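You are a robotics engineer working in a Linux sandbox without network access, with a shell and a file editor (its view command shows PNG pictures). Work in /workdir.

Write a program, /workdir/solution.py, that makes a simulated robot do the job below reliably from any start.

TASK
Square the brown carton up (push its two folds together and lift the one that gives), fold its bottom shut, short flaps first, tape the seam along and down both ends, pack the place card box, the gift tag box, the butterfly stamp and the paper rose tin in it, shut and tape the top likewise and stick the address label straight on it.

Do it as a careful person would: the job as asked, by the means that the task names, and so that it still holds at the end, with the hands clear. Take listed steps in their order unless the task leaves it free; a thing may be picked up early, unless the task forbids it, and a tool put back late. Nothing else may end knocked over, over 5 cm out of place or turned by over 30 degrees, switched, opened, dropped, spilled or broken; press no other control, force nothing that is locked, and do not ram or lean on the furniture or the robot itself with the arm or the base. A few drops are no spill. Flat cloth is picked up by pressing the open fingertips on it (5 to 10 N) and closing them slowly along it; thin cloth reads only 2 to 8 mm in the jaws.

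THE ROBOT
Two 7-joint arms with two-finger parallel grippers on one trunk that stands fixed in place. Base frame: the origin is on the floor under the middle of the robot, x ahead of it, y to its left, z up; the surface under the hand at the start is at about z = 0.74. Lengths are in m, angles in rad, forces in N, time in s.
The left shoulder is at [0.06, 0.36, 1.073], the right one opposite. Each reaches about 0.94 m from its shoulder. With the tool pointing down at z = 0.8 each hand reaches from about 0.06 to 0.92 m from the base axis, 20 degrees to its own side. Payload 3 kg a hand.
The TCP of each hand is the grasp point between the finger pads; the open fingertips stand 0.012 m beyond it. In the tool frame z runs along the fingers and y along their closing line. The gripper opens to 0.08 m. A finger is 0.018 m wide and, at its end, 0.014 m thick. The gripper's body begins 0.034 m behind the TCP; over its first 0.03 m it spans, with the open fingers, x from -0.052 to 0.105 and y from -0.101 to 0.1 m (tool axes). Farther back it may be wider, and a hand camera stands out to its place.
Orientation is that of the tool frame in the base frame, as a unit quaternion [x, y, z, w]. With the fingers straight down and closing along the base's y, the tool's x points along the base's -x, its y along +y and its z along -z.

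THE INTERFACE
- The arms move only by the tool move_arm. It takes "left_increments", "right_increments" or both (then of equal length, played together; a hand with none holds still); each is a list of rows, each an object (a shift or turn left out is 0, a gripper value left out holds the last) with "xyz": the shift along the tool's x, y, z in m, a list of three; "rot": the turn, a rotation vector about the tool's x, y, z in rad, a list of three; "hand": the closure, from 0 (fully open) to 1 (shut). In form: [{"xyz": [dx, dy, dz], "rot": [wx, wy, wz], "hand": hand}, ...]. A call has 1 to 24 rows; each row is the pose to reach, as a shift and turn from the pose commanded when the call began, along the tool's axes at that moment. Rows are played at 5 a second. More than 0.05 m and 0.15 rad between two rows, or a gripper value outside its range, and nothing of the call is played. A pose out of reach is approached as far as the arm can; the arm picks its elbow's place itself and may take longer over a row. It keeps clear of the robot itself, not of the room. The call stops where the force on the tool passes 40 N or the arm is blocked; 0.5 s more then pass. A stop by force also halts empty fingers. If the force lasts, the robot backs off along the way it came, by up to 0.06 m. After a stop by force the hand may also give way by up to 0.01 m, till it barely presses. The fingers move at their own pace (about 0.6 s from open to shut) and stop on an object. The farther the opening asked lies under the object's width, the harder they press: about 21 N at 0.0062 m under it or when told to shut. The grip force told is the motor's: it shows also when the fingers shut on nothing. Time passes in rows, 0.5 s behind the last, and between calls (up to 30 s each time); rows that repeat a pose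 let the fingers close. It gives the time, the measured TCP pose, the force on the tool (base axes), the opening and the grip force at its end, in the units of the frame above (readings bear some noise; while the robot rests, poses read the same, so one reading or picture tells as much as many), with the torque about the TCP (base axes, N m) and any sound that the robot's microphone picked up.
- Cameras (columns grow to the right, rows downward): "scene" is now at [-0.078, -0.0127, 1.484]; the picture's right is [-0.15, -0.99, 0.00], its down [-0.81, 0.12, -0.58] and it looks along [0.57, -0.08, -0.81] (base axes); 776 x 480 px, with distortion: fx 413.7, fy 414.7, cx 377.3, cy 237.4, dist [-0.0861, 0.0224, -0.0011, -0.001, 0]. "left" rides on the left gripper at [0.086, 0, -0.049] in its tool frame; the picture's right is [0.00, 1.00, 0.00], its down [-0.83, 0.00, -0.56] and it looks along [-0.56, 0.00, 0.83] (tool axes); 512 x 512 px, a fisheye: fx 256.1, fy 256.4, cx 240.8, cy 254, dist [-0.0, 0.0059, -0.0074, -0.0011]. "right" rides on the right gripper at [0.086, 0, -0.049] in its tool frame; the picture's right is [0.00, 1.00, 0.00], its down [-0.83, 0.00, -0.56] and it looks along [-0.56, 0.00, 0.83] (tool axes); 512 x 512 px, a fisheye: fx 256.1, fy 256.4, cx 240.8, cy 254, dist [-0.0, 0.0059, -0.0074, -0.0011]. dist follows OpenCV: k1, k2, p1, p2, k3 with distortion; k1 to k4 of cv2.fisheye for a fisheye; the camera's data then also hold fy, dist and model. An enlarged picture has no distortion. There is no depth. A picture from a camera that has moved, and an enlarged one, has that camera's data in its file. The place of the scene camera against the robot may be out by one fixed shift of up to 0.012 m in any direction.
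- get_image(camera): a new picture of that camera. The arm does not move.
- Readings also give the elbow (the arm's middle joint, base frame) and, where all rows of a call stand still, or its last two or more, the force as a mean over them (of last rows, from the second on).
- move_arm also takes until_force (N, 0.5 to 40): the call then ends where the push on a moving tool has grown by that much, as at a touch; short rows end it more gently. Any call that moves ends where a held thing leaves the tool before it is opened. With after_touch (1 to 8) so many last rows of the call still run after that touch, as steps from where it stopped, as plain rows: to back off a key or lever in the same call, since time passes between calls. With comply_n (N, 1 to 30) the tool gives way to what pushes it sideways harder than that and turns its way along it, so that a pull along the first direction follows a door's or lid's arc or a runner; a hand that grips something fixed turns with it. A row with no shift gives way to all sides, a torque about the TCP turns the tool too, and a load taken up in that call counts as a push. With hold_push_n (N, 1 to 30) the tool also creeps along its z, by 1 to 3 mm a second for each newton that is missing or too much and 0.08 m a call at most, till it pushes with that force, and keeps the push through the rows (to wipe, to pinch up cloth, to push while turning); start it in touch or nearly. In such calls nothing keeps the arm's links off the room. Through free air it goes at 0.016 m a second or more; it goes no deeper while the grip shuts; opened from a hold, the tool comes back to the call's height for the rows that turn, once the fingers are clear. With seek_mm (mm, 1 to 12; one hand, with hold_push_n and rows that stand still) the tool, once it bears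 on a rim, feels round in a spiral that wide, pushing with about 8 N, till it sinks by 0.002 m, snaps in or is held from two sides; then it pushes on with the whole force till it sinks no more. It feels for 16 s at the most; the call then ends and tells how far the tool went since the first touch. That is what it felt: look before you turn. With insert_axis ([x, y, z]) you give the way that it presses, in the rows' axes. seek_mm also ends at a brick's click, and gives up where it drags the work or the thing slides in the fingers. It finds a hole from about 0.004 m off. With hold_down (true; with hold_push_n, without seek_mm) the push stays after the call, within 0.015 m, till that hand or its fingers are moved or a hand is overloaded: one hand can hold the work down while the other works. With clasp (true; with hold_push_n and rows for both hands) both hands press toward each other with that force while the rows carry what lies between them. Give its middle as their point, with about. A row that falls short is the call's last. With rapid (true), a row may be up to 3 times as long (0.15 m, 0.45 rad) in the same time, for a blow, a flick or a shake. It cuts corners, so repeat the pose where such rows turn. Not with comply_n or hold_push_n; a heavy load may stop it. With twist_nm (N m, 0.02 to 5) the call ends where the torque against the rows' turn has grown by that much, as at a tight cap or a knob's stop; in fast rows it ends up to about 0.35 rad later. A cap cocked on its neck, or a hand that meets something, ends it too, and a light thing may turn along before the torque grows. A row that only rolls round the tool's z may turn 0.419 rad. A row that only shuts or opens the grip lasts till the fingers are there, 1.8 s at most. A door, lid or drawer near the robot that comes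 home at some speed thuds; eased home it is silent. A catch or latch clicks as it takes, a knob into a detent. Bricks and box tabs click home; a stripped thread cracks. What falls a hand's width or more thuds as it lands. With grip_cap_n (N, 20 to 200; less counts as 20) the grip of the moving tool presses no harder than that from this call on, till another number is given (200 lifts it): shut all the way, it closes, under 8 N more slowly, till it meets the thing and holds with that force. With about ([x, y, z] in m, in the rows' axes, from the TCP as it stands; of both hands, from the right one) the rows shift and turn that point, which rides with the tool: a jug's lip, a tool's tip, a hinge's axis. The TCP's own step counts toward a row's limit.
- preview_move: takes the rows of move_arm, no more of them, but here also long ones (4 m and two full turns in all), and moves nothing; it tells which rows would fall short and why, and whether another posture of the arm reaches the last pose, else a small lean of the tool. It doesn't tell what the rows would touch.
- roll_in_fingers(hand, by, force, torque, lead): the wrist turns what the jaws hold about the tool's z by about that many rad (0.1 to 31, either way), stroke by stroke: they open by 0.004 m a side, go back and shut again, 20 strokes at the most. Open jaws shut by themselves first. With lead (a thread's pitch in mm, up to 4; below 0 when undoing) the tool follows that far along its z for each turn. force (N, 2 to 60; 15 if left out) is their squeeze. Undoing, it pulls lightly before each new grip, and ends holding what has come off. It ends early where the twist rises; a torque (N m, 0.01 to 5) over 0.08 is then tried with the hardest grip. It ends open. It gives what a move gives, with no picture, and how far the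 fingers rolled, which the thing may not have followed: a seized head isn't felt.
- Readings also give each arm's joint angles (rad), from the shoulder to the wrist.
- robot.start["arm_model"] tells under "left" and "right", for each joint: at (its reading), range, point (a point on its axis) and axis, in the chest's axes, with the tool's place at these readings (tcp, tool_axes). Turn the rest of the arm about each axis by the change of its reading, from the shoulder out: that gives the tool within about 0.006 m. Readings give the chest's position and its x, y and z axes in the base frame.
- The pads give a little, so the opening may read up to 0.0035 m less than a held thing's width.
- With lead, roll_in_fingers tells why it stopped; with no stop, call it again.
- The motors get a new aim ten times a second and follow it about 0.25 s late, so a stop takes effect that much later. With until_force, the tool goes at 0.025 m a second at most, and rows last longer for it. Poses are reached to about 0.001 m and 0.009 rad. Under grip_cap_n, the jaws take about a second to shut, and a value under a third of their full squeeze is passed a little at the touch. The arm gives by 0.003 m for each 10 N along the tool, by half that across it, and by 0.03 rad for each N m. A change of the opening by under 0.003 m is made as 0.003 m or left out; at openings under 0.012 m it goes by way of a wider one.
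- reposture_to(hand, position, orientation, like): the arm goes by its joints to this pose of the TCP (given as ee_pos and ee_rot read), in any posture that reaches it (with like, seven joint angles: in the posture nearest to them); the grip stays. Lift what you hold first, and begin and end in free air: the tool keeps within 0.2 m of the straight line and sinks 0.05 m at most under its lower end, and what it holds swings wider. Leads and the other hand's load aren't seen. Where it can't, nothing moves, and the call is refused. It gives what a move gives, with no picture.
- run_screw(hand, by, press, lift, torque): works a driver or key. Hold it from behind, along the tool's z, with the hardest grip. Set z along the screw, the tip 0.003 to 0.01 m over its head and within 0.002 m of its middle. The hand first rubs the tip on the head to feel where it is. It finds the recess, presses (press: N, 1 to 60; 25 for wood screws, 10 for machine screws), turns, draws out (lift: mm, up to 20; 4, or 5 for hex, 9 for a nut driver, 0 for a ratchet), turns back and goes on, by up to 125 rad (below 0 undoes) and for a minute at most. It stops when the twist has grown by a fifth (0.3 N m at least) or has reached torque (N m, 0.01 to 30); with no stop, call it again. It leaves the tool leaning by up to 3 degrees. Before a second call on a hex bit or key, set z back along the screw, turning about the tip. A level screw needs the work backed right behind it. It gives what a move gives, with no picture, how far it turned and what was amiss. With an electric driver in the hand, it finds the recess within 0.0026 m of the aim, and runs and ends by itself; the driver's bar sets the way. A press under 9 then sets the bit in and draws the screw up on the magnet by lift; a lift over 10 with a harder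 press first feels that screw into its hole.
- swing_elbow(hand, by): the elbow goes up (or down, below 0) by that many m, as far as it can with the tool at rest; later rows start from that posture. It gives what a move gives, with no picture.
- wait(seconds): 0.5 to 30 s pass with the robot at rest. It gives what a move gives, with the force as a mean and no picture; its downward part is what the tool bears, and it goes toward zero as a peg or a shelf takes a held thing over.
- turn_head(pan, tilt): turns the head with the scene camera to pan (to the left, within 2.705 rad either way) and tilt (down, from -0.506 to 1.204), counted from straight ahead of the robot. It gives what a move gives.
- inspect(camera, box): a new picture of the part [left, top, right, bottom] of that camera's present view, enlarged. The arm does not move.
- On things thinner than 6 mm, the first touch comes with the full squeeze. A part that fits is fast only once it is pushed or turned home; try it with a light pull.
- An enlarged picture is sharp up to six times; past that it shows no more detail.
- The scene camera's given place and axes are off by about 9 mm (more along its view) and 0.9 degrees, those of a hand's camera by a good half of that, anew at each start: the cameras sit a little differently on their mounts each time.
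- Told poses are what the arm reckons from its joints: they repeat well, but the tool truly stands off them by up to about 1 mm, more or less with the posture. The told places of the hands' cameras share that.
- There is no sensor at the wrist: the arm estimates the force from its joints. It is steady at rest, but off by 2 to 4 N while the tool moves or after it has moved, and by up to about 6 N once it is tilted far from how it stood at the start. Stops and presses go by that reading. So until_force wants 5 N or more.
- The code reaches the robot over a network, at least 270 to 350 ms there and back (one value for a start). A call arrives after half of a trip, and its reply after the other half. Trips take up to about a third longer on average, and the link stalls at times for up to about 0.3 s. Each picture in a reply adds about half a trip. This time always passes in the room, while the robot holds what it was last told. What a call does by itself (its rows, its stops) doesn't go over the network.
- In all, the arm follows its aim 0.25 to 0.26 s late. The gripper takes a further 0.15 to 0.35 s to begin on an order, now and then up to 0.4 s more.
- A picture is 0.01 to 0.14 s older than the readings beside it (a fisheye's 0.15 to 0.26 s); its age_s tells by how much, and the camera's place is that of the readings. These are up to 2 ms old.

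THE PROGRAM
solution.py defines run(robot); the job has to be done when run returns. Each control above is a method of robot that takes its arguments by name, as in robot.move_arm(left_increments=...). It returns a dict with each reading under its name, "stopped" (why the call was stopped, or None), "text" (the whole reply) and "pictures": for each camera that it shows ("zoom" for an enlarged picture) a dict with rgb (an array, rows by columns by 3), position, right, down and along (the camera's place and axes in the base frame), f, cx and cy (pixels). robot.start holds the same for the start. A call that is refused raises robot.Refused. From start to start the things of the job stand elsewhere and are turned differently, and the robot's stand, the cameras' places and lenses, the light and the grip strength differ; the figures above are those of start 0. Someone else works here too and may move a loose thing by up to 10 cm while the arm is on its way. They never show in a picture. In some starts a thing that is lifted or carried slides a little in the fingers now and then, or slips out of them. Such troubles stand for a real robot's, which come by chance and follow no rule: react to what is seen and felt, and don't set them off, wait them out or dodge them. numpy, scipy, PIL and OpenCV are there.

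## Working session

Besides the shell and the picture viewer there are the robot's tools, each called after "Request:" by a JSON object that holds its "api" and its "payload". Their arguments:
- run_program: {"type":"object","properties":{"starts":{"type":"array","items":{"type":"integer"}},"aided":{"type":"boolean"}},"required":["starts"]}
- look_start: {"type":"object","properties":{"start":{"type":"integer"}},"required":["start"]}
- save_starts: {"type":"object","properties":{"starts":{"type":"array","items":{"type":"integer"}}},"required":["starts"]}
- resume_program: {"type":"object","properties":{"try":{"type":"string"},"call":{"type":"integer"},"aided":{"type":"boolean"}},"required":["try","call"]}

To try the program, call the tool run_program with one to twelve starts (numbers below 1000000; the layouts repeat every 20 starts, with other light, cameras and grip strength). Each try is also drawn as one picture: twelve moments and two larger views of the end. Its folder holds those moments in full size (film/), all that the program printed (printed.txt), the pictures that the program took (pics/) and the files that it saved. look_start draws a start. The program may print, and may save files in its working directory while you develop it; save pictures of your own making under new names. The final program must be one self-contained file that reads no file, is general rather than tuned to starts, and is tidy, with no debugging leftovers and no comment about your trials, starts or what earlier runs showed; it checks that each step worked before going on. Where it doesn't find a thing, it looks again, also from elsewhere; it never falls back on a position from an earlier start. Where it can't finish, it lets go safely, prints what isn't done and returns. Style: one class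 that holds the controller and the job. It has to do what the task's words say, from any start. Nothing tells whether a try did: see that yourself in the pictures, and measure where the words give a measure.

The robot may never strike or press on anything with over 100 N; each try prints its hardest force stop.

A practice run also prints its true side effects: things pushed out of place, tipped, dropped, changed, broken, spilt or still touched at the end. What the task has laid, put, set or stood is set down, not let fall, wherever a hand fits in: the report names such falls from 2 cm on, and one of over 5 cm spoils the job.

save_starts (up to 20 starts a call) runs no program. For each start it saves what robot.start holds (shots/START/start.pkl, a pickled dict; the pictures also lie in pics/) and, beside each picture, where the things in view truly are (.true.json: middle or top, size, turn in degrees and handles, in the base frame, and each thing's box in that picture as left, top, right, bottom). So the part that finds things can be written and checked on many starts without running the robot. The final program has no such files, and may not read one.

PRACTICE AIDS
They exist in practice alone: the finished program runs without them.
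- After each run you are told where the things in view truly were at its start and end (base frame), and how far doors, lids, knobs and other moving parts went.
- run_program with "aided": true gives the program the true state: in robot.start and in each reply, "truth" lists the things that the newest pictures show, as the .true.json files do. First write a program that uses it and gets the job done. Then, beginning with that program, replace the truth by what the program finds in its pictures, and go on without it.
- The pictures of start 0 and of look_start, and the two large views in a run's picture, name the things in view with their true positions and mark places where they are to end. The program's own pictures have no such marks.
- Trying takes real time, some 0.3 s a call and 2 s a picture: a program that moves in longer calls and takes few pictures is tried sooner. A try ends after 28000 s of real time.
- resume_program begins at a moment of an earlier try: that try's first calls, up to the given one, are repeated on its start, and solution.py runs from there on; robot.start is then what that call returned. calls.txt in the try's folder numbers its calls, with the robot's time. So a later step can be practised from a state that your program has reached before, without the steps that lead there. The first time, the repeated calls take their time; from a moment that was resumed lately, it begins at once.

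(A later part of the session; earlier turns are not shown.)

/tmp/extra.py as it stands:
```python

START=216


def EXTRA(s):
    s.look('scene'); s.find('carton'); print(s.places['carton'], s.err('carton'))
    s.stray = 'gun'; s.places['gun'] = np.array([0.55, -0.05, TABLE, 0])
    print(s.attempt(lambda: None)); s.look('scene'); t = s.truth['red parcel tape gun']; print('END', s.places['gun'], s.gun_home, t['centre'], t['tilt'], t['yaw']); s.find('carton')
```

```bash
cd /workdir; wc -l src/*; ls runs | tail -3; cat tools/build.py
```

```text
  279 src/00_head.py
  235 src/10_move.py
   84 src/20_see.py
  173 src/22_find.py
   77 src/25_room.py
  139 src/30_poses.py
  249 src/40_carton.py
  251 src/50_tape.py
  105 src/60_pack.py
   76 src/70_label.py
   73 src/90_run.py
 1741 total
112_start250
112_start252
112_start256
"""build.py final | build.py FIRST LAST [-v names] [-r run] [-x extra.py]"""
import sys,glob,base64,pickle,zlib
src=''.join(open(f).read() for f in sorted(glob.glob('/workdir/src/*.py'))); a=sys.argv[1:]
if a[0]!='final':
    opt=lambda k: a[a.index(k)+1] if k in a else None
    first,last=int(a[0]),int(a[1]); saved=None
    if opt('-r'):
        d=glob.glob('/workdir/runs/%s*'%opt('-r'))[0]; f=glob.glob(d+'/**/state_%s.pkl'%(opt('-s') or first),recursive=True)[0]; st=pickle.load(open(f,'rb'))
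        import numpy as np
        st[0].setdefault('arms',pickle.load(open(d+'/joints.pkl','rb'))[1] if glob.glob(d+'/joints.pkl') else pickle.load(open('/workdir/shots/0/start.pkl','rb'))['arm_model'])
        if st[0].get('scene'): st[0]['scene']['rgb']=np.zeros((*st[0]['scene']['rgb'].shape[:2],0),np.uint8)
        saved=base64.b64encode(pickle.dumps(st)).decode(); print('resume',d.split('/')[-1],'call',st[1])
    src+='\nFIRST,LAST,VERBOSE,SAVED=%r\n'%((first,last,(opt('-v') or '').split(','),saved),)+open('/workdir/dev/harness.py').read()
    src+=open(opt('-x')).read() if opt('-x') else '\ndef EXTRA(s): pass\n'
open('/workdir/solution.py','w').write(src); compile(src,'solution.py','exec')
```

```bash
cd /workdir; cat src/50_tape*
```

```text
    # ------------------------------------------------------------------ the tape

    def sight(self, name, step, height, gap, onward=()):
        """Hovers over a step onto a thing. Tells whether the hand's camera shows the thing where it was."""
        (hand,), place = step, self.places[name]
        self.hover(place, step, height, gap, onward)
        if self.see(name, self.look(hand)):
            return apart(self.places[name], place) < 0.012
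        self.rest()
        self.find(name)
        return False

    def grasp(self, name, step, width, onward=(), spare=0.022, tolerance=0.008):
        """Takes a step onto a thing and grips it. Gives up if the thing is elsewhere than it was."""
        (hand,), opening, before = step, width + spare, backed(step, 0.04)
        if not self.sight(name, step, 0.09, opening, onward):
            return False
        place = self.places[name]
        self.play(place, before)
        if (self.play(place, step, pace=0.005, until_force=14)
                and self.see(name, self.look(hand), shown=0.7) and apart(self.places[name], place) < tolerance):
            self.places[name] = place
            self.grip(hand, 0)
            if abs(self.gap(hand) - width) < 0.006:
                return True
            self.grip(hand, opening)
        self.play(place, before, pace=0.01)
        return False

    def grippable(self, name, grasp, opening, carton):
        """Whether the hand has room for a grasp on a thing. If not, it drags the thing by its top to where it has."""
        (hand,), place, (foot, top) = grasp, self.places[name], DRAGGED[name]
        things = {*self.around_carton(), carton} - {name, self.stray, 'board'}
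        places = self.grid(place, np.arange(-18, 19) * 0.007, np.arange(-18, 19) * 0.007, 0)
        room, way = self.room_to_grip(grasp, opening, places, things), apart(places, place)
        if room[way.argmin()] > -0.001:
            return True
        level = self.on_board(places) if place[2] > TABLE else self.room_to_slide(foot, place, places, ['board'])
        room = np.min([room, level, self.room_to_slide(foot, place, places, things),
                       self.room(np.array([(*top[:2], -0.01, 0.02)]), places, ['table edge'])], axis=0)
        goal = self.roomiest(places, room, 0.1 * way + self.cramp([grasp], places, 0.3) / 4)
        steps = {(yaw, tilt): self.on_top(hand, top, yaw - place[3], tilt)
                 for yaw in range(-180, 180, 20) for tilt in (-55, -40, -20, 0, 20, 35)}
        merits = {key: min(*self.room(self.swept([step]), np.array([place, goal]), things), 0.012)
                  - np.hypot(key[0] / 4, key[1]) / 8000 for key, step in steps.items()}
        step = steps[max(merits, key=merits.get)]
        if self.sight(name, step, 0.09, 0, [placed(goal, step)]):
            self.play(self.places[name], shifted(step, 0.006 * Z), pace=0.005, until_force=10)
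            self.press(hand, -Z, 10, 0.025)
            self.shift([hand], (goal - self.places[name])[:3], pace=0.005)
            self.places[name] = np.append(goal[:3], self.places[name][3])
            self.shift([hand], 0.03 * Z, pace=0.01)
        return False

    def gun_stand(self, steps, *others, home=None, work=np.zeros((0, 4))):
        """The nearest place for the gun, or the one nearest to home, with room for steps on it and for other work."""
        gun, things = self.places['gun'], {*self.around_carton(), *others} - {'gun'}
        places = self.grid(gun, np.arange(-26, 27) * 0.005, np.arange(-16, 17) * 0.005, np.arange(-2, 3) * 6)
        way = apart(places, gun)
        room = np.min([self.room_to_slide(GUN_FOOT, gun, places, things), self.room(self.swept(steps), places, things),
                       self.room(self.swept([self.on_handle()]), places, things) + (way == 0),
                       self.room(self.beads(disc(0, 0, 0.02, 0)), places, ['table edge']),
                       self.room_left('gun', places, work)], axis=0)
        strain = 0.05 * way + self.cramp(steps, places, GUN_SPAN) / 4
        merit = np.minimum(room, 0.012) - (strain if home is None else apart(places, home) / 5)
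        return gun if merit[way.argmin()] > merit.max() - 0.004 else places[merit.argmax()]

    def grasp_gun(self, step, onward):
        gripped = self.grasp('gun', step, HANDLE, onward)
        if gripped and apart(self.places['gun'], self.gun_left) > 0.025:
            self.gun_home = self.places['gun']  # someone else has put it there
        return gripped

    def slide_gun(self, choose):
        """Slides the gun over the table to the place that choose gives, unless it is there."""
        for _ in range(6):
            goal, step = choose(), self.on_handle()
            if apart(goal, self.places['gun']) == 0:
                return
            if self.grasp_gun(step, [placed(goal, step)]):
                self.play(goal, step, pace=0.006)
                self.grip('right', 2 * HANDLE)
                self.places['gun'] = self.gun_left = goal
                self.shift(['right'], 0.03 * Z)
                return
        raise RuntimeError('the gun could not be moved')

    def over_gun(self, place, other):
        """The lowest step over the gun's place from which it can swing to another step and meet nothing."""
        (point, attitude), things = self.at_gun(*GUN_HELD)['right'], self.around_carton() - {'gun'}
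        corners = np.vstack([block(*part[:4], z, count=3)[:, :3] for part in BULK['gun'] for z in (0, part[4])])
        balls = np.vstack([self.beads(attitude.inv().apply(corners - point)), HAND])
        for height in (0.12, 0.16, 0.2, 0.24):
            step = placed(place, {'right': (point + height * Z, attitude)})
            way = [{'right': blend(step['right'], other['right'], share)} for share in np.linspace(0, 1, 11)]
            if self.room(self.swept(way, balls), np.zeros((1, 4)), things)[0] > 0.025:
                break
        return step

    def take_gun(self, goal):
        """Picks the gun up and carries it to a step."""
        step = self.at_gun(*GUN_HELD)
        for _ in range(6):
            self.slide_gun(lambda: self.gun_stand([step], 'site', 'carton'))
            if self.grasp_gun(step, [self.over_gun(self.places['gun'], goal), goal]):
                self.held['right'], self.gun_left = 'gun', self.places['gun']
                self.shift(['right'], 0.04 * Z, pace=0.008)
                return self.move(self.over_gun(self.places['gun'], goal), goal)
        raise RuntimeError('the gun could not be gripped')

    def put_gun_down(self):
        place, step = self.gun_left, self.at_gun(*GUN_HELD)
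        if self.lowering:
            self.carry('right', *self.lowering[:2])
            self.move(*self.lowering[2:], pace=0.012)
        else:
            self.carry('right', self.over_gun(place, self.aim), placed(place, shifted(step, 0.05 * Z)))
            self.play(place, shifted(step, -0.002 * Z), pace=0.0025, until_force=14)
        del self.held['right']
        self.places['gun'], self.lowering = place, None
        self.grip('right', 2 * HANDLE)
        self.move(backed({'right': self.aim['right']}, 0.06), pace=0.02)

    def right_gun(self, name):
        """Leaves the fallen gun if it lies well near its stand; else slides it there, or lifts it if it has to."""
        place, stand, things = self.places[name], self.gun_left, {*self.around_carton(), 'carton'} - {'gun'}
        free = abs(place[3] - stand[3]) < 70 and self.room_to_slide(GUN_FOOT, place, stand[None], things)[0] > 0
        if name == 'gun' and apart(place, stand) < 0.06:
            self.gun_left = place
        elif name == 'gun' and free:
            self.gun_left = place
            self.slide_gun(lambda: stand)
            self.rest()
        else:
            self.retrieve_gun(name)

    def retrieve_gun(self, name):
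        """Lifts the fallen gun by its butt, so that it hangs nose down, and lays it right side up near its stand."""
        def plan(facing):
            step = shifted(self.at_butt(facing), -DROOP * Z * (name != 'gun'))
            laid = facing if name == 'gun' else -facing
            arc = [self.at_butt(laid, angle) for angle in range(80, -1, -8)]
            self.places['gun'] = self.gun_left
            goal = self.gun_stand(arc[::2], 'carton')
            merit = sum(min(self.room(self.swept([end]), there, things)[0], 0.01) - self.cramp([end], there, 0.3)[0]
                        for end, there in ((step, place[None]), (arc[-1], goal[None])))
            return merit, facing, step, goal, course(goal, [self.hanging(laid, 0), shifted(arc[0], 0.03 * Z), *arc])

        things = {*self.around_carton(), 'carton'} - {'gun'}
        for _ in range(5):
            place = self.places[name]
            _, facing, step, goal, lowering = max(plan(1), plan(-1))
            self.places[name] = place
            lifted, plumb = course(place, [self.hanging(facing, HANG), self.hanging(facing, 0)])
            way = [lifted, plumb, *self.swivel(plumb, lowering[0])]
            if (self.grippable(name, step, 2 * HANDLE, 'carton')
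                    and self.grasp(name, step, HANDLE, way + lowering, tolerance=0.035)):
                self.held['right'], self.gun_left, self.lowering = 'gun', goal, lowering
                self.move(lifted, pace=0.012)
                self.move(*way[1:], pace=0.02)
                self.put_gun_down()
                self.rest()
                self.gun_left = self.find('gun')
                return
        raise RuntimeError('the fallen gun could not be gripped')

    @staticmethod
    def swivel(start, end):
        """Steps between two of the right hand, which points down, that turn it the way round that its wrist allows."""
        (point, attitude), (goal, _) = start['right'], end['right']
        first, last = (np.degrees(np.arctan2(*step['right'][1].apply(X)[1::-1])) for step in (start, end))
        angle = wrap(last - 280) - wrap(first - 280)
        return [{'right': (point + share * (goal - point), turn(Z, share * angle) * attitude)}
                for share in (0.33, 0.67)]

    def tidy_gun(self):
        """Brings the gun back to where it belongs."""
        for _ in range(2):
            if apart(self.find('gun'), self.gun_home) > 0.025:
                self.slide_gun(lambda: self.gun_stand([self.on_handle()], 'carton', home=self.gun_home))
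                self.rest()

    def hold_shut(self, mid):
        """Presses the long flaps down with the left hand, on the half of the seam that is not taped next."""
        top = mid + LID
        place = self.approach('carton', self.on_seam(top), 0.11, 0.08)
        self.play(place, self.on_seam(top + 0.06), pace=0.012)
        self.play(place, self.on_seam(top + 0.008), pace=0.005, gap=0.06)
        self.held['left'], self.shapes = 'flaps', standing(mid, 90)
        self.see('carton', self.look('scene', place), 0.03, shown=0.5)
        self.shapes = standing(mid, 42) + standing(mid, 90)

    def release_flaps(self):
        del self.held['left']
        self.shift(['left'], 0.06 * Z, pace=0.01)

    def stroke(self, top):
        """Rolls tape from the middle of the seam to its right end and on down the end wall."""
        def steps(*rows):
            return [placed(place, self.with_roller(along, top + height, lean)) for along, height, lean in rows]

        def roll(*rows, pace):
            self.move(*steps(*rows), pace=pace)

        place = self.places['carton']
        self.take_gun(*steps((0.17, 0.08, 45)))
        whole = steps((-0.012, 0.04, 30), (-0.012, 0, 30), (0.111, 0, 50), (0.125, 0, 80), (0.118, -0.06, 80),
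                      (0.21, 0.04, 55))
        self.prepare('right', self.aim['right'], whole, most=0.8)
        roll((-0.012, 0.04, 30), pace=0.045)
        roll((-0.012, 0.017, 30), pace=0.006)
        level = 0.017 - self.press('right', -Z, 7.5, 0.025)
        roll((0.04, level, 35), (0.08, level, 43), (0.111, level, 50), pace=0.01)
        roll((0.119, level + 0.001, 65), (0.125, level, 80), (0.129, level - 0.004, 80), (0.129, level - 0.011, 80),
             pace=0.004)
        wall = 0.129 - self.press('right', heading(place[3] + 90), 6, 0.022)
        roll((wall, level - 0.06, 80), (wall, level - 0.06, 80), (wall + 0.01, level - 0.06, 80), pace=0.005)
        roll((0.17, -0.03, 72), (0.21, 0.04, 55), pace=0.02)

    def taped(self, top):
        """Whether the tape, which is redder than the card, covers the right half of the seam and runs down the end."""
        self.hover(self.places['carton'], {'right': (np.array([0, -0.15, top]), frame(-Z, -Y))}, 0.1, 0.08)
        picture = self.look('right')
        if not self.see('carton', picture):
            return False
        rgb = cv2.GaussianBlur(picture['rgb'].astype(np.float32), (0, 0), 1) / picture['white']
        redness = np.log((rgb[..., 0] + 0.02) / (rgb[..., 1] + 0.02))
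        line = np.array([(0, -y, top) for y in np.arange(0, 0.106, 0.005)]
                        + [(0, -END, top - depth) for depth in np.arange(0.012, 0.046, 0.004)])
        tints = {x: self.sample(picture, redness, spot(self.places['carton'], line + x * X))
                 for x in (-0.042, -0.011, 0.011, 0.042)}
        lead = np.minimum(tints[-0.011] - tints[-0.042], tints[0.011] - tints[0.042])
        return median_filter(lead, 3).min() > 0.06

    def tape_half(self, mid):
        for _ in range(3):
            if self.taped(mid + LID):
                return self.leave(self.places['carton'], standing(mid, 90), 0)
            self.rest()
            self.hold_shut(mid)
            self.stroke(mid + LID)
            self.put_gun_down()
            self.release_flaps()
            self.rest(['left'])
        raise RuntimeError('the tape does not hold')

    def taping(self, mid):
        """The arm can roll tape toward the right only, so the carton is turned for the second half of the seam."""
        return (lambda: self.tape_half(mid), lambda: self.turn_on(mid, 1, 100, -80),
                lambda: self.turn_on(mid, -1, 0, 0), lambda: self.tape_half(mid))
```

```bash
cd /workdir; python3 tools/build.py final; awk 'length>120' solution.py | wc -l; wc -l solution.py; cp solution.py dev/final_b.py; rm -rf dev/src_ctx18; cp -r src dev/src_ctx18; cat src/00_head.py
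```

```text
0
1741 solution.py
"""Squares up, tapes, packs and labels a carton with two arms.

Lengths are in m and angles in degrees (joint angles in rad). A hand's pose is (position, Rotation) and a step
is {hand: pose}. A thing's place is (x, y, z, yaw), with z the level that it stands on. The carton's own frame
has y along its seam, so that x points away from the robot at a yaw of 0.
"""
import re

import cv2
import numpy as np
from scipy.ndimage import map_coordinates, median_filter
from scipy.optimize import least_squares
from scipy.spatial.transform import Rotation

X, Y, Z = np.eye(3)
SIDE = {'left': 1, 'right': -1}
OTHER = {'left': 'right', 'right': 'left'}
AXES = ('right', 'down', 'along')
TABLE = 0.74
SHOULDER = np.array([0.06, 0.36, 1.073])  # the left one
END, FLANK = 0.113, 0.078  # half the carton's length and width
BOTTOM_UP, UPRIGHT = 0.127, 0.053  # how high the middle of its walls is, standing on its flaps or on its bottom
HINGE, LID = 0.0465, 0.053  # how far the short flaps' creases and the shut flaps' faces are from that middle
FEEDER = 0.075  # how high the label lies in its own frame
DROOP = 0.01  # how much lower the gun's handle is when the gun lies upside down
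SPREAD = 44  # how far long flaps lean out after they have been bent level
TIP, TIP_EDGE, WRIST = np.array([(0, 0, 0.0123), (0.0088, 0, 0.0123), (0, 0, -0.207)])  # in the tool frame
BATCH = 500  # how many places are weighed at a time, which bounds the memory in use


def unit(v):
    return np.asarray(v, float) / np.linalg.norm(v)


def turn(axis, angle):
    return Rotation.from_rotvec(unit(axis) * np.radians(angle))


def heading(yaw):
    return turn(Z, yaw).apply(X)


def wrap(angle, period=360):
    return (angle + period / 2) % period - period / 2


def frame(z, x):
    """The tool frame with its fingers along z and its camera toward x."""
    z = unit(z)
    x = unit(x - z * (x @ z))
    return Rotation.from_matrix(np.c_[x, np.cross(z, x), z])


DOWN = frame(-Z, -X)


def bring(part, point, attitude):
    """The pose that brings a part of the tool to a point."""
    return np.asarray(point, float) - attitude.apply(part), attitude


def blend(pose, other, share):
    """The pose at a share of the straight way from one pose to another."""
    spin = (pose[1].inv() * other[1]).as_rotvec()
    return pose[0] + share * (other[0] - pose[0]), pose[1] * Rotation.from_rotvec(share * spin)


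def rows_through(start, steps, pace=0.045):
    """Rows that take the hands from one step through others in straight lines, by pace m at the most."""
    last, rows = start, []
    for step in steps:
        goal = {**last, **step}
        count = max(1, *(int(np.ceil(max(np.linalg.norm(goal[hand][0] - point) / pace,
                                         (attitude.inv() * goal[hand][1]).magnitude() / 0.14)))
                         for hand, (point, attitude) in last.items()))
        rows += [{hand: blend(last[hand], goal[hand], k / count) for hand in start} for k in range(1, count + 1)]
        last = rows[-1]
    return rows


def apart(place, other):
    """The distance between places, with a degree of yaw counted as 2 mm."""
    return np.linalg.norm((place - other) * (1, 1, 0, 0.002), axis=-1)


def spot(place, points):
    """Points of a thing's frame in the base frame."""
    return place[:3] + turn(Z, place[3]).apply(points)


def placed(place, step):
    """A step of a thing's frame in the base frame."""
    return {hand: (spot(place, point), turn(Z, place[3]) * attitude) for hand, (point, attitude) in step.items()}


def course(place, steps):
    return [placed(place, step) for step in steps]


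def within(place, inner):
    """A place of a thing's frame in the base frame."""
    return np.append(spot(place, inner[:3]), place[3] + inner[3])


def shifted(step, shift):
    return {hand: (point + shift, attitude) for hand, (point, attitude) in step.items()}


def backed(step, way):
    """A step drawn back along the fingers."""
    return {hand: bring(way * Z, *pose) for hand, pose in step.items()}


def wrist(hand, pose):
    """Where the wrist is from its shoulder."""
    return pose[0] + pose[1].apply(WRIST) - SHOULDER * (1, SIDE[hand], 1)


def overhead(step, height=1.05):
    """A step raised to a height, and drawn forward or inward where a wrist would be too near a shoulder."""
    raised = {}
    for hand, (point, attitude) in step.items():
        x, y, _ = wrist(hand, (point, attitude))
        clear_x, clear_y = np.sqrt(np.maximum(0.36 ** 2 - np.square([y, x]), 0))
        forward, inward = max(clear_x - x, 0), max(clear_y - SIDE[hand] * y - 2 * SHOULDER[1], 0)
        raised[hand] = (point + (forward, SIDE[hand] * inward, max(height - point[2], 0)), attitude)
    return raised


def edge(start, end, z, drop=0.0, count=8):
    """Outline rows (point, outward normal, height of the face below) of an edge with the thing on its left."""
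    (x0, y0), (x1, y1) = start, end
    normal = unit([y1 - y0, x0 - x1, 0])
    return np.array([[x0 + (x1 - x0) * t, y0 + (y1 - y0) * t, z, *normal, drop]
                     for t in (np.arange(count) + 1) / (count + 1)])


def block(x0, x1, y0, y1, z, drop=0.0, count=8):
    corners = [(x0, y0), (x1, y0), (x1, y1), (x0, y1)]
    return np.vstack([edge(corners[i - 1], corners[i], z, drop, count) for i in range(4)])


def disc(x, y, radius, z, drop=0.0, count=24):
    normals = [heading(360 * k / count) for k in range(count)]
    return np.array([[x + radius * n[0], y + radius * n[1], z, *n, drop] for n in normals])


def lying(reach, *angles):
    """Corners of the carton on its side, for each angle of its end walls. Its middle counts where it is held."""
    return [np.array([(x, y - 0.8 * up[1], 0.003 + z) + k * up for x in (-BOTTOM_UP, reach) for k in (0, 1)
                      for y, z in ((-END, 0), (END, 0), (-0.108, 0.006 * k - 0.003), (0.108, 0.006 * k - 0.003))])
            for up in (turn(X, -angle).apply(-0.15 * Y) for angle in angles)]


def standing(mid, fold, short_flaps=False):
    """Corners of the standing carton for each shear that it may have.

    Its long flaps are folded in by an angle, and its short ones may still stand up."""
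    rim = (0.0765 - 0.075 * np.sin(np.radians(fold)), 0.108, mid + 0.051 + 0.075 * np.cos(np.radians(fold)))
    corners = [rim] + [(x, y, z) for x, y in ((FLANK, 0.108), (0.073, END)) for z in (0.002, mid + 0.05)]
    if short_flaps:
        corners.append((0.072, END, mid + 0.122))
    return [np.array([(a * x, b * y + shear * a * x, z) for x, y, z in corners for a in (-1, 1) for b in (-1, 1)])
            for shear in (-0.04, 0, 0.04)]


def leaning(outline, angle):
    """An outline drawn on a sheet that rises along x at that angle."""
    rise = turn(Y, -angle)
    return np.c_[rise.apply(outline[:, :3]), rise.apply(outline[:, 3:6]), outline[:, 6]]


def handle(end):
    """The outline of the gun's handle, from its butt to where it goes out of sight."""
    return np.vstack([edge((-0.055, -0.011), (end, -0.011), 0.04, 0.022),
                      edge((end, 0.011), (-0.055, 0.011), 0.04, 0.022),
                      edge((-0.0615, 0.008), (-0.0615, -0.008), 0.039, 0.02)])


# What is looked for: its colour and its outline in its own frame.
LOOKS = {
    'flat carton': ('brown', np.vstack([
        edge((0.127, -0.26), (0.127, -0.04), 0.011, 0.008, 9), edge((0.127, -0.04), (0.127, 0.11), 0.004, 0.004, 6),
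        edge((-0.127, 0.11), (-0.127, -0.11), 0.006, 0.006, 9), edge((-0.125, -0.11), (-0.125, -0.26), 0.009, 0.005, 6),
        edge((0.05, 0.111), (-0.05, 0.111), 0.008, 0.008, 10),
        edge((-0.05, -0.261), (0.05, -0.261), 0.012, 0.008, 10)])),
    'gun': ('red', np.vstack([handle(0.07), disc(0.1268, 0.026, 0.036, 0.054)])),
    'upturned gun': ('red', leaning(np.vstack([handle(0.04), disc(0.1268, -0.026, 0.036, 0.053, count=36)[22:33]]), 5.5)
                     - DROOP * np.eye(7)[2]),
    'label': ('light', np.vstack([
        edge((-0.025, -0.038), (0.057, -0.038), 0.075), edge((0.057, -0.038), (0.057, 0.038), 0.075),
        edge((0.057, 0.038), (-0.025, 0.038), 0.075)])),
    'laid label': ('light', block(-0.057, 0.057, -0.038, 0.038, FEEDER)),
    'feeder': ('dark', block(-0.039, 0.079, -0.06, 0.06, 0.075, 0.075)),
    'board': ('dark', block(-0.095, 0.095, -0.13, 0.13, 0.006, 0.006)),
    'table edge': ('light', edge((0, 0.4), (0, -0.4), 0, count=40)),
    'wall': ('dark', edge((0.4, 0), (-0.25, 0), 0, count=50)),
    'leaflet': ('brown', leaning(np.vstack([
        disc(0.049, 0.104, 0.04, 0, count=12), block(0.006, 0.079, -0.146, -0.049, 0, count=3)]
        + [disc(0.138, y, 0.036, 0, count=10) for y in (0.15, 0.05, -0.05)]), 67)),
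    'place card box': ('purple', block(-0.05, 0.05, -0.0275, 0.0275, 0.032, 0.032)),
    'gift tag box': ('green', block(-0.0425, 0.0425, -0.025, 0.025, 0.028, 0.028)),
    'butterfly stamp': ('brown red', block(-0.025, 0.025, -0.025, 0.025, 0.026, 0.022)),
    'paper rose tin': ('pink', disc(0, 0, 0.026, 0.032, 0.032)),
    'finger pads': ('dark', np.vstack([
        edge((0.0063, 0.041), (0.0063, 0.051), 0.0123, count=5),
        edge((-0.0055, 0.04), (0.0063, 0.04), 0.0123, count=5),
        edge((0.0063, -0.051), (0.0063, -0.041), 0.0123, count=5),
        edge((0.0063, -0.04), (-0.0055, -0.04), 0.0123, count=5)])),
}
# By how much each may be turned from where it is expected, and the least share of its outline that has to show.
SEARCH = {'flat carton': (40, 0.3), 'carton': (30, 0.38), 'gun': (35, 0.45), 'upturned gun': (35, 0.45),
          'label': (15, 0.6), 'laid label': (30, 0.4), 'feeder': (45, 0.35), 'board': (90, 0.35),
          'table edge': (15, 0.4), 'leaflet': (25, 0.15), 'place card box': (90, 0.35), 'gift tag box': (90, 0.22),
          'butterfly stamp': (45, 0.4), 'paper rose tin': (0, 0.35)}
# Hue (degrees from red toward yellow) and the saturation from which a pixel counts fully.
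HUES = {'brown': (31, 0.35), 'red': (0, 0.45), 'purple': (-94, 0.13), 'green': (90, 0.16), 'pink': (-24, 0.25)}

# What is packed, in order: its length, width and height.
GOODS = {'place card box': (0.1, 0.055, 0.032), 'gift tag box': (0.085, 0.05, 0.028),
         'butterfly stamp': (0.05, 0.05, 0.026), 'paper rose tin': (0.052, 0.052, 0.032)}
SPARE = 0.016  # how much wider than that the fingers open

LOOKS.update({f'tipped {name}': (LOOKS[name][0], block(-a / 2, a / 2, -c / 2, c / 2, 0.94 * b, 0.9 * b))
              for name, (a, b, c) in GOODS.items()})
SEARCH.update({f'tipped {name}': (90, 0.22) for name in GOODS})

# How each is packed: the hand's pitch, where it grips along the thing, and the thing's x and z in the carton.
# The hand fits in on the middle line only, and the short flaps swing in beside it, so the things are stacked.
STOWAGE = {'place card box': (30, 0.014, -0.012, 0.003), 'gift tag box': (25, 0, -0.012, 0.035),
           'butterfly stamp': (25, 0, -0.04, 0.063), 'paper rose tin': (10, 0, 0.016, 0.063)}

# How the carton is clasped for each quarter turn: its extent (x from, x to, z from, z to) about the middle of its
# walls, the point (x, z) on the end walls that is held, and the roll of the hands at the start.
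STAND_UP = ((-0.127, 0.127, -0.078, 0.078), (-0.018, 0.045), -45)
LAY_DOWN = ((-0.078, 0.078, -0.127, 0.053), (-0.045, 0.018), -45)
SET_UPRIGHT = ((-0.127, 0.053, -0.078, 0.078), (-0.052, 0.046), -90)
# The hand's tilt and grasp point, in the gun's frame, at which the palm keeps the heavy nose from sinking.
GUN_HELD = (34.2, (0.057, 0, 0.0378))
GUN_SPAN = 0.31  # how far from its shoulder the wrist has to be for that
HANDLE = 0.022
HANG = 40  # how far from plumb the pads' friction holds a gun that hangs by its butt
ROLLER, NOSE, BUTT = np.array([(0.2357, -0.0314, 0.029), (0.247, 0, 0), (-0.045, 0, 0.029)])
# The label's place in the carton's frame: along the seam, in the middle of the front flap, by then the far one.
LABEL_PLACE = np.array([0.038, 0, UPRIGHT + LID - FEEDER, 90])

# The joint angles at rest, from the shoulder out, and the leeway at a limit over which its strain falls to a third.
AT_REST = (-1.58, 0.59, 1.7, 2.04, -0.62, 1.26, 0.37)
LEEWAY = 0.1

# The room that things take, as blocks (x from, x to, y from, y to, height) in their own frames.
BULK = {
    'gun': [(-0.063, 0.08, -0.012, 0.012, 0.044), (0.075, 0.179, 0.004, 0.048, 0.058),
            (0.09, 0.164, -0.012, 0.064, 0.058), (0.105, 0.149, -0.026, 0.078, 0.058),
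            (0.16, 0.247, -0.044, 0.0, 0.056)],
    'flat carton': [(-0.127, 0.127, -0.26, 0.11, 0.012)],
    'carton': [(-FLANK, FLANK, -END, END, 0.22)],
    'open carton': [(-0.13, 0.13, -0.108, 0.108, 0.157), (-FLANK, FLANK, -0.117, 0.117, 0.177)],
    'site': [(-x, x, -y, y, 0) for x, y in ((0.137, 0.05), (0.1, 0.1), (0.05, 0.137))],
    'feeder': [(-0.057, 0.079, -0.06, 0.06, 0.077)],
    'board': [(-0.095, 0.095, -0.13, 0.13, 0.006)],
    'table edge': [(-1, 0, -1, 1, 0)],
    'leaflet': [(0.014 * k, 0.2, -0.21, 0.21, 0.033 * (k + 1)) for k in range(8)],
    **{name: [(-a / 2, a / 2, -b / 2, b / 2, c)] for name, (a, b, c) in GOODS.items()},
}
GUN_FOOT = np.vstack([block(*part[:4], 0, count=3) for part in BULK['gun']])
UNDERFOOT = np.array([(0, 0, -0.01, 0)])  # a point below a thing's middle, which lies inside whatever it stands on
# What may have to be dragged: the outline on which it slides, and the point on its top that is pressed.
DRAGGED = {'gun': (GUN_FOOT, (0.12, 0, 0.058)), 'upturned gun': (GUN_FOOT[:, :3] * (1, -1, 1), (0.12, 0, 0.058)),
           **{name: (outline[:, :3] * (1, 1, 0), outline[:, :3].mean(0))
              for name, (_, outline) in LOOKS.items() if name.endswith(tuple(GOODS))}}
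# The hand and the wrist as balls (x, y, z, radius) in the tool frame.
HAND = np.array([(0, y, 0, 0.012) for y in (-0.025, 0.025)]
                + [(0, y, z, 0.026) for y in (-0.08, -0.04, 0, 0.04, 0.08) for z in (-0.057, -0.084)]
                + [(-0.036, 0, -0.055, 0.018), (0.09, 0, -0.065, 0.023)]
                + [(0, y, -0.128, 0.028) for y in (-0.075, -0.05, 0.05, 0.075)]
                + [(0, 0, -z, 0.045) for z in (0.13, 0.17, 0.21, 0.25)])
```

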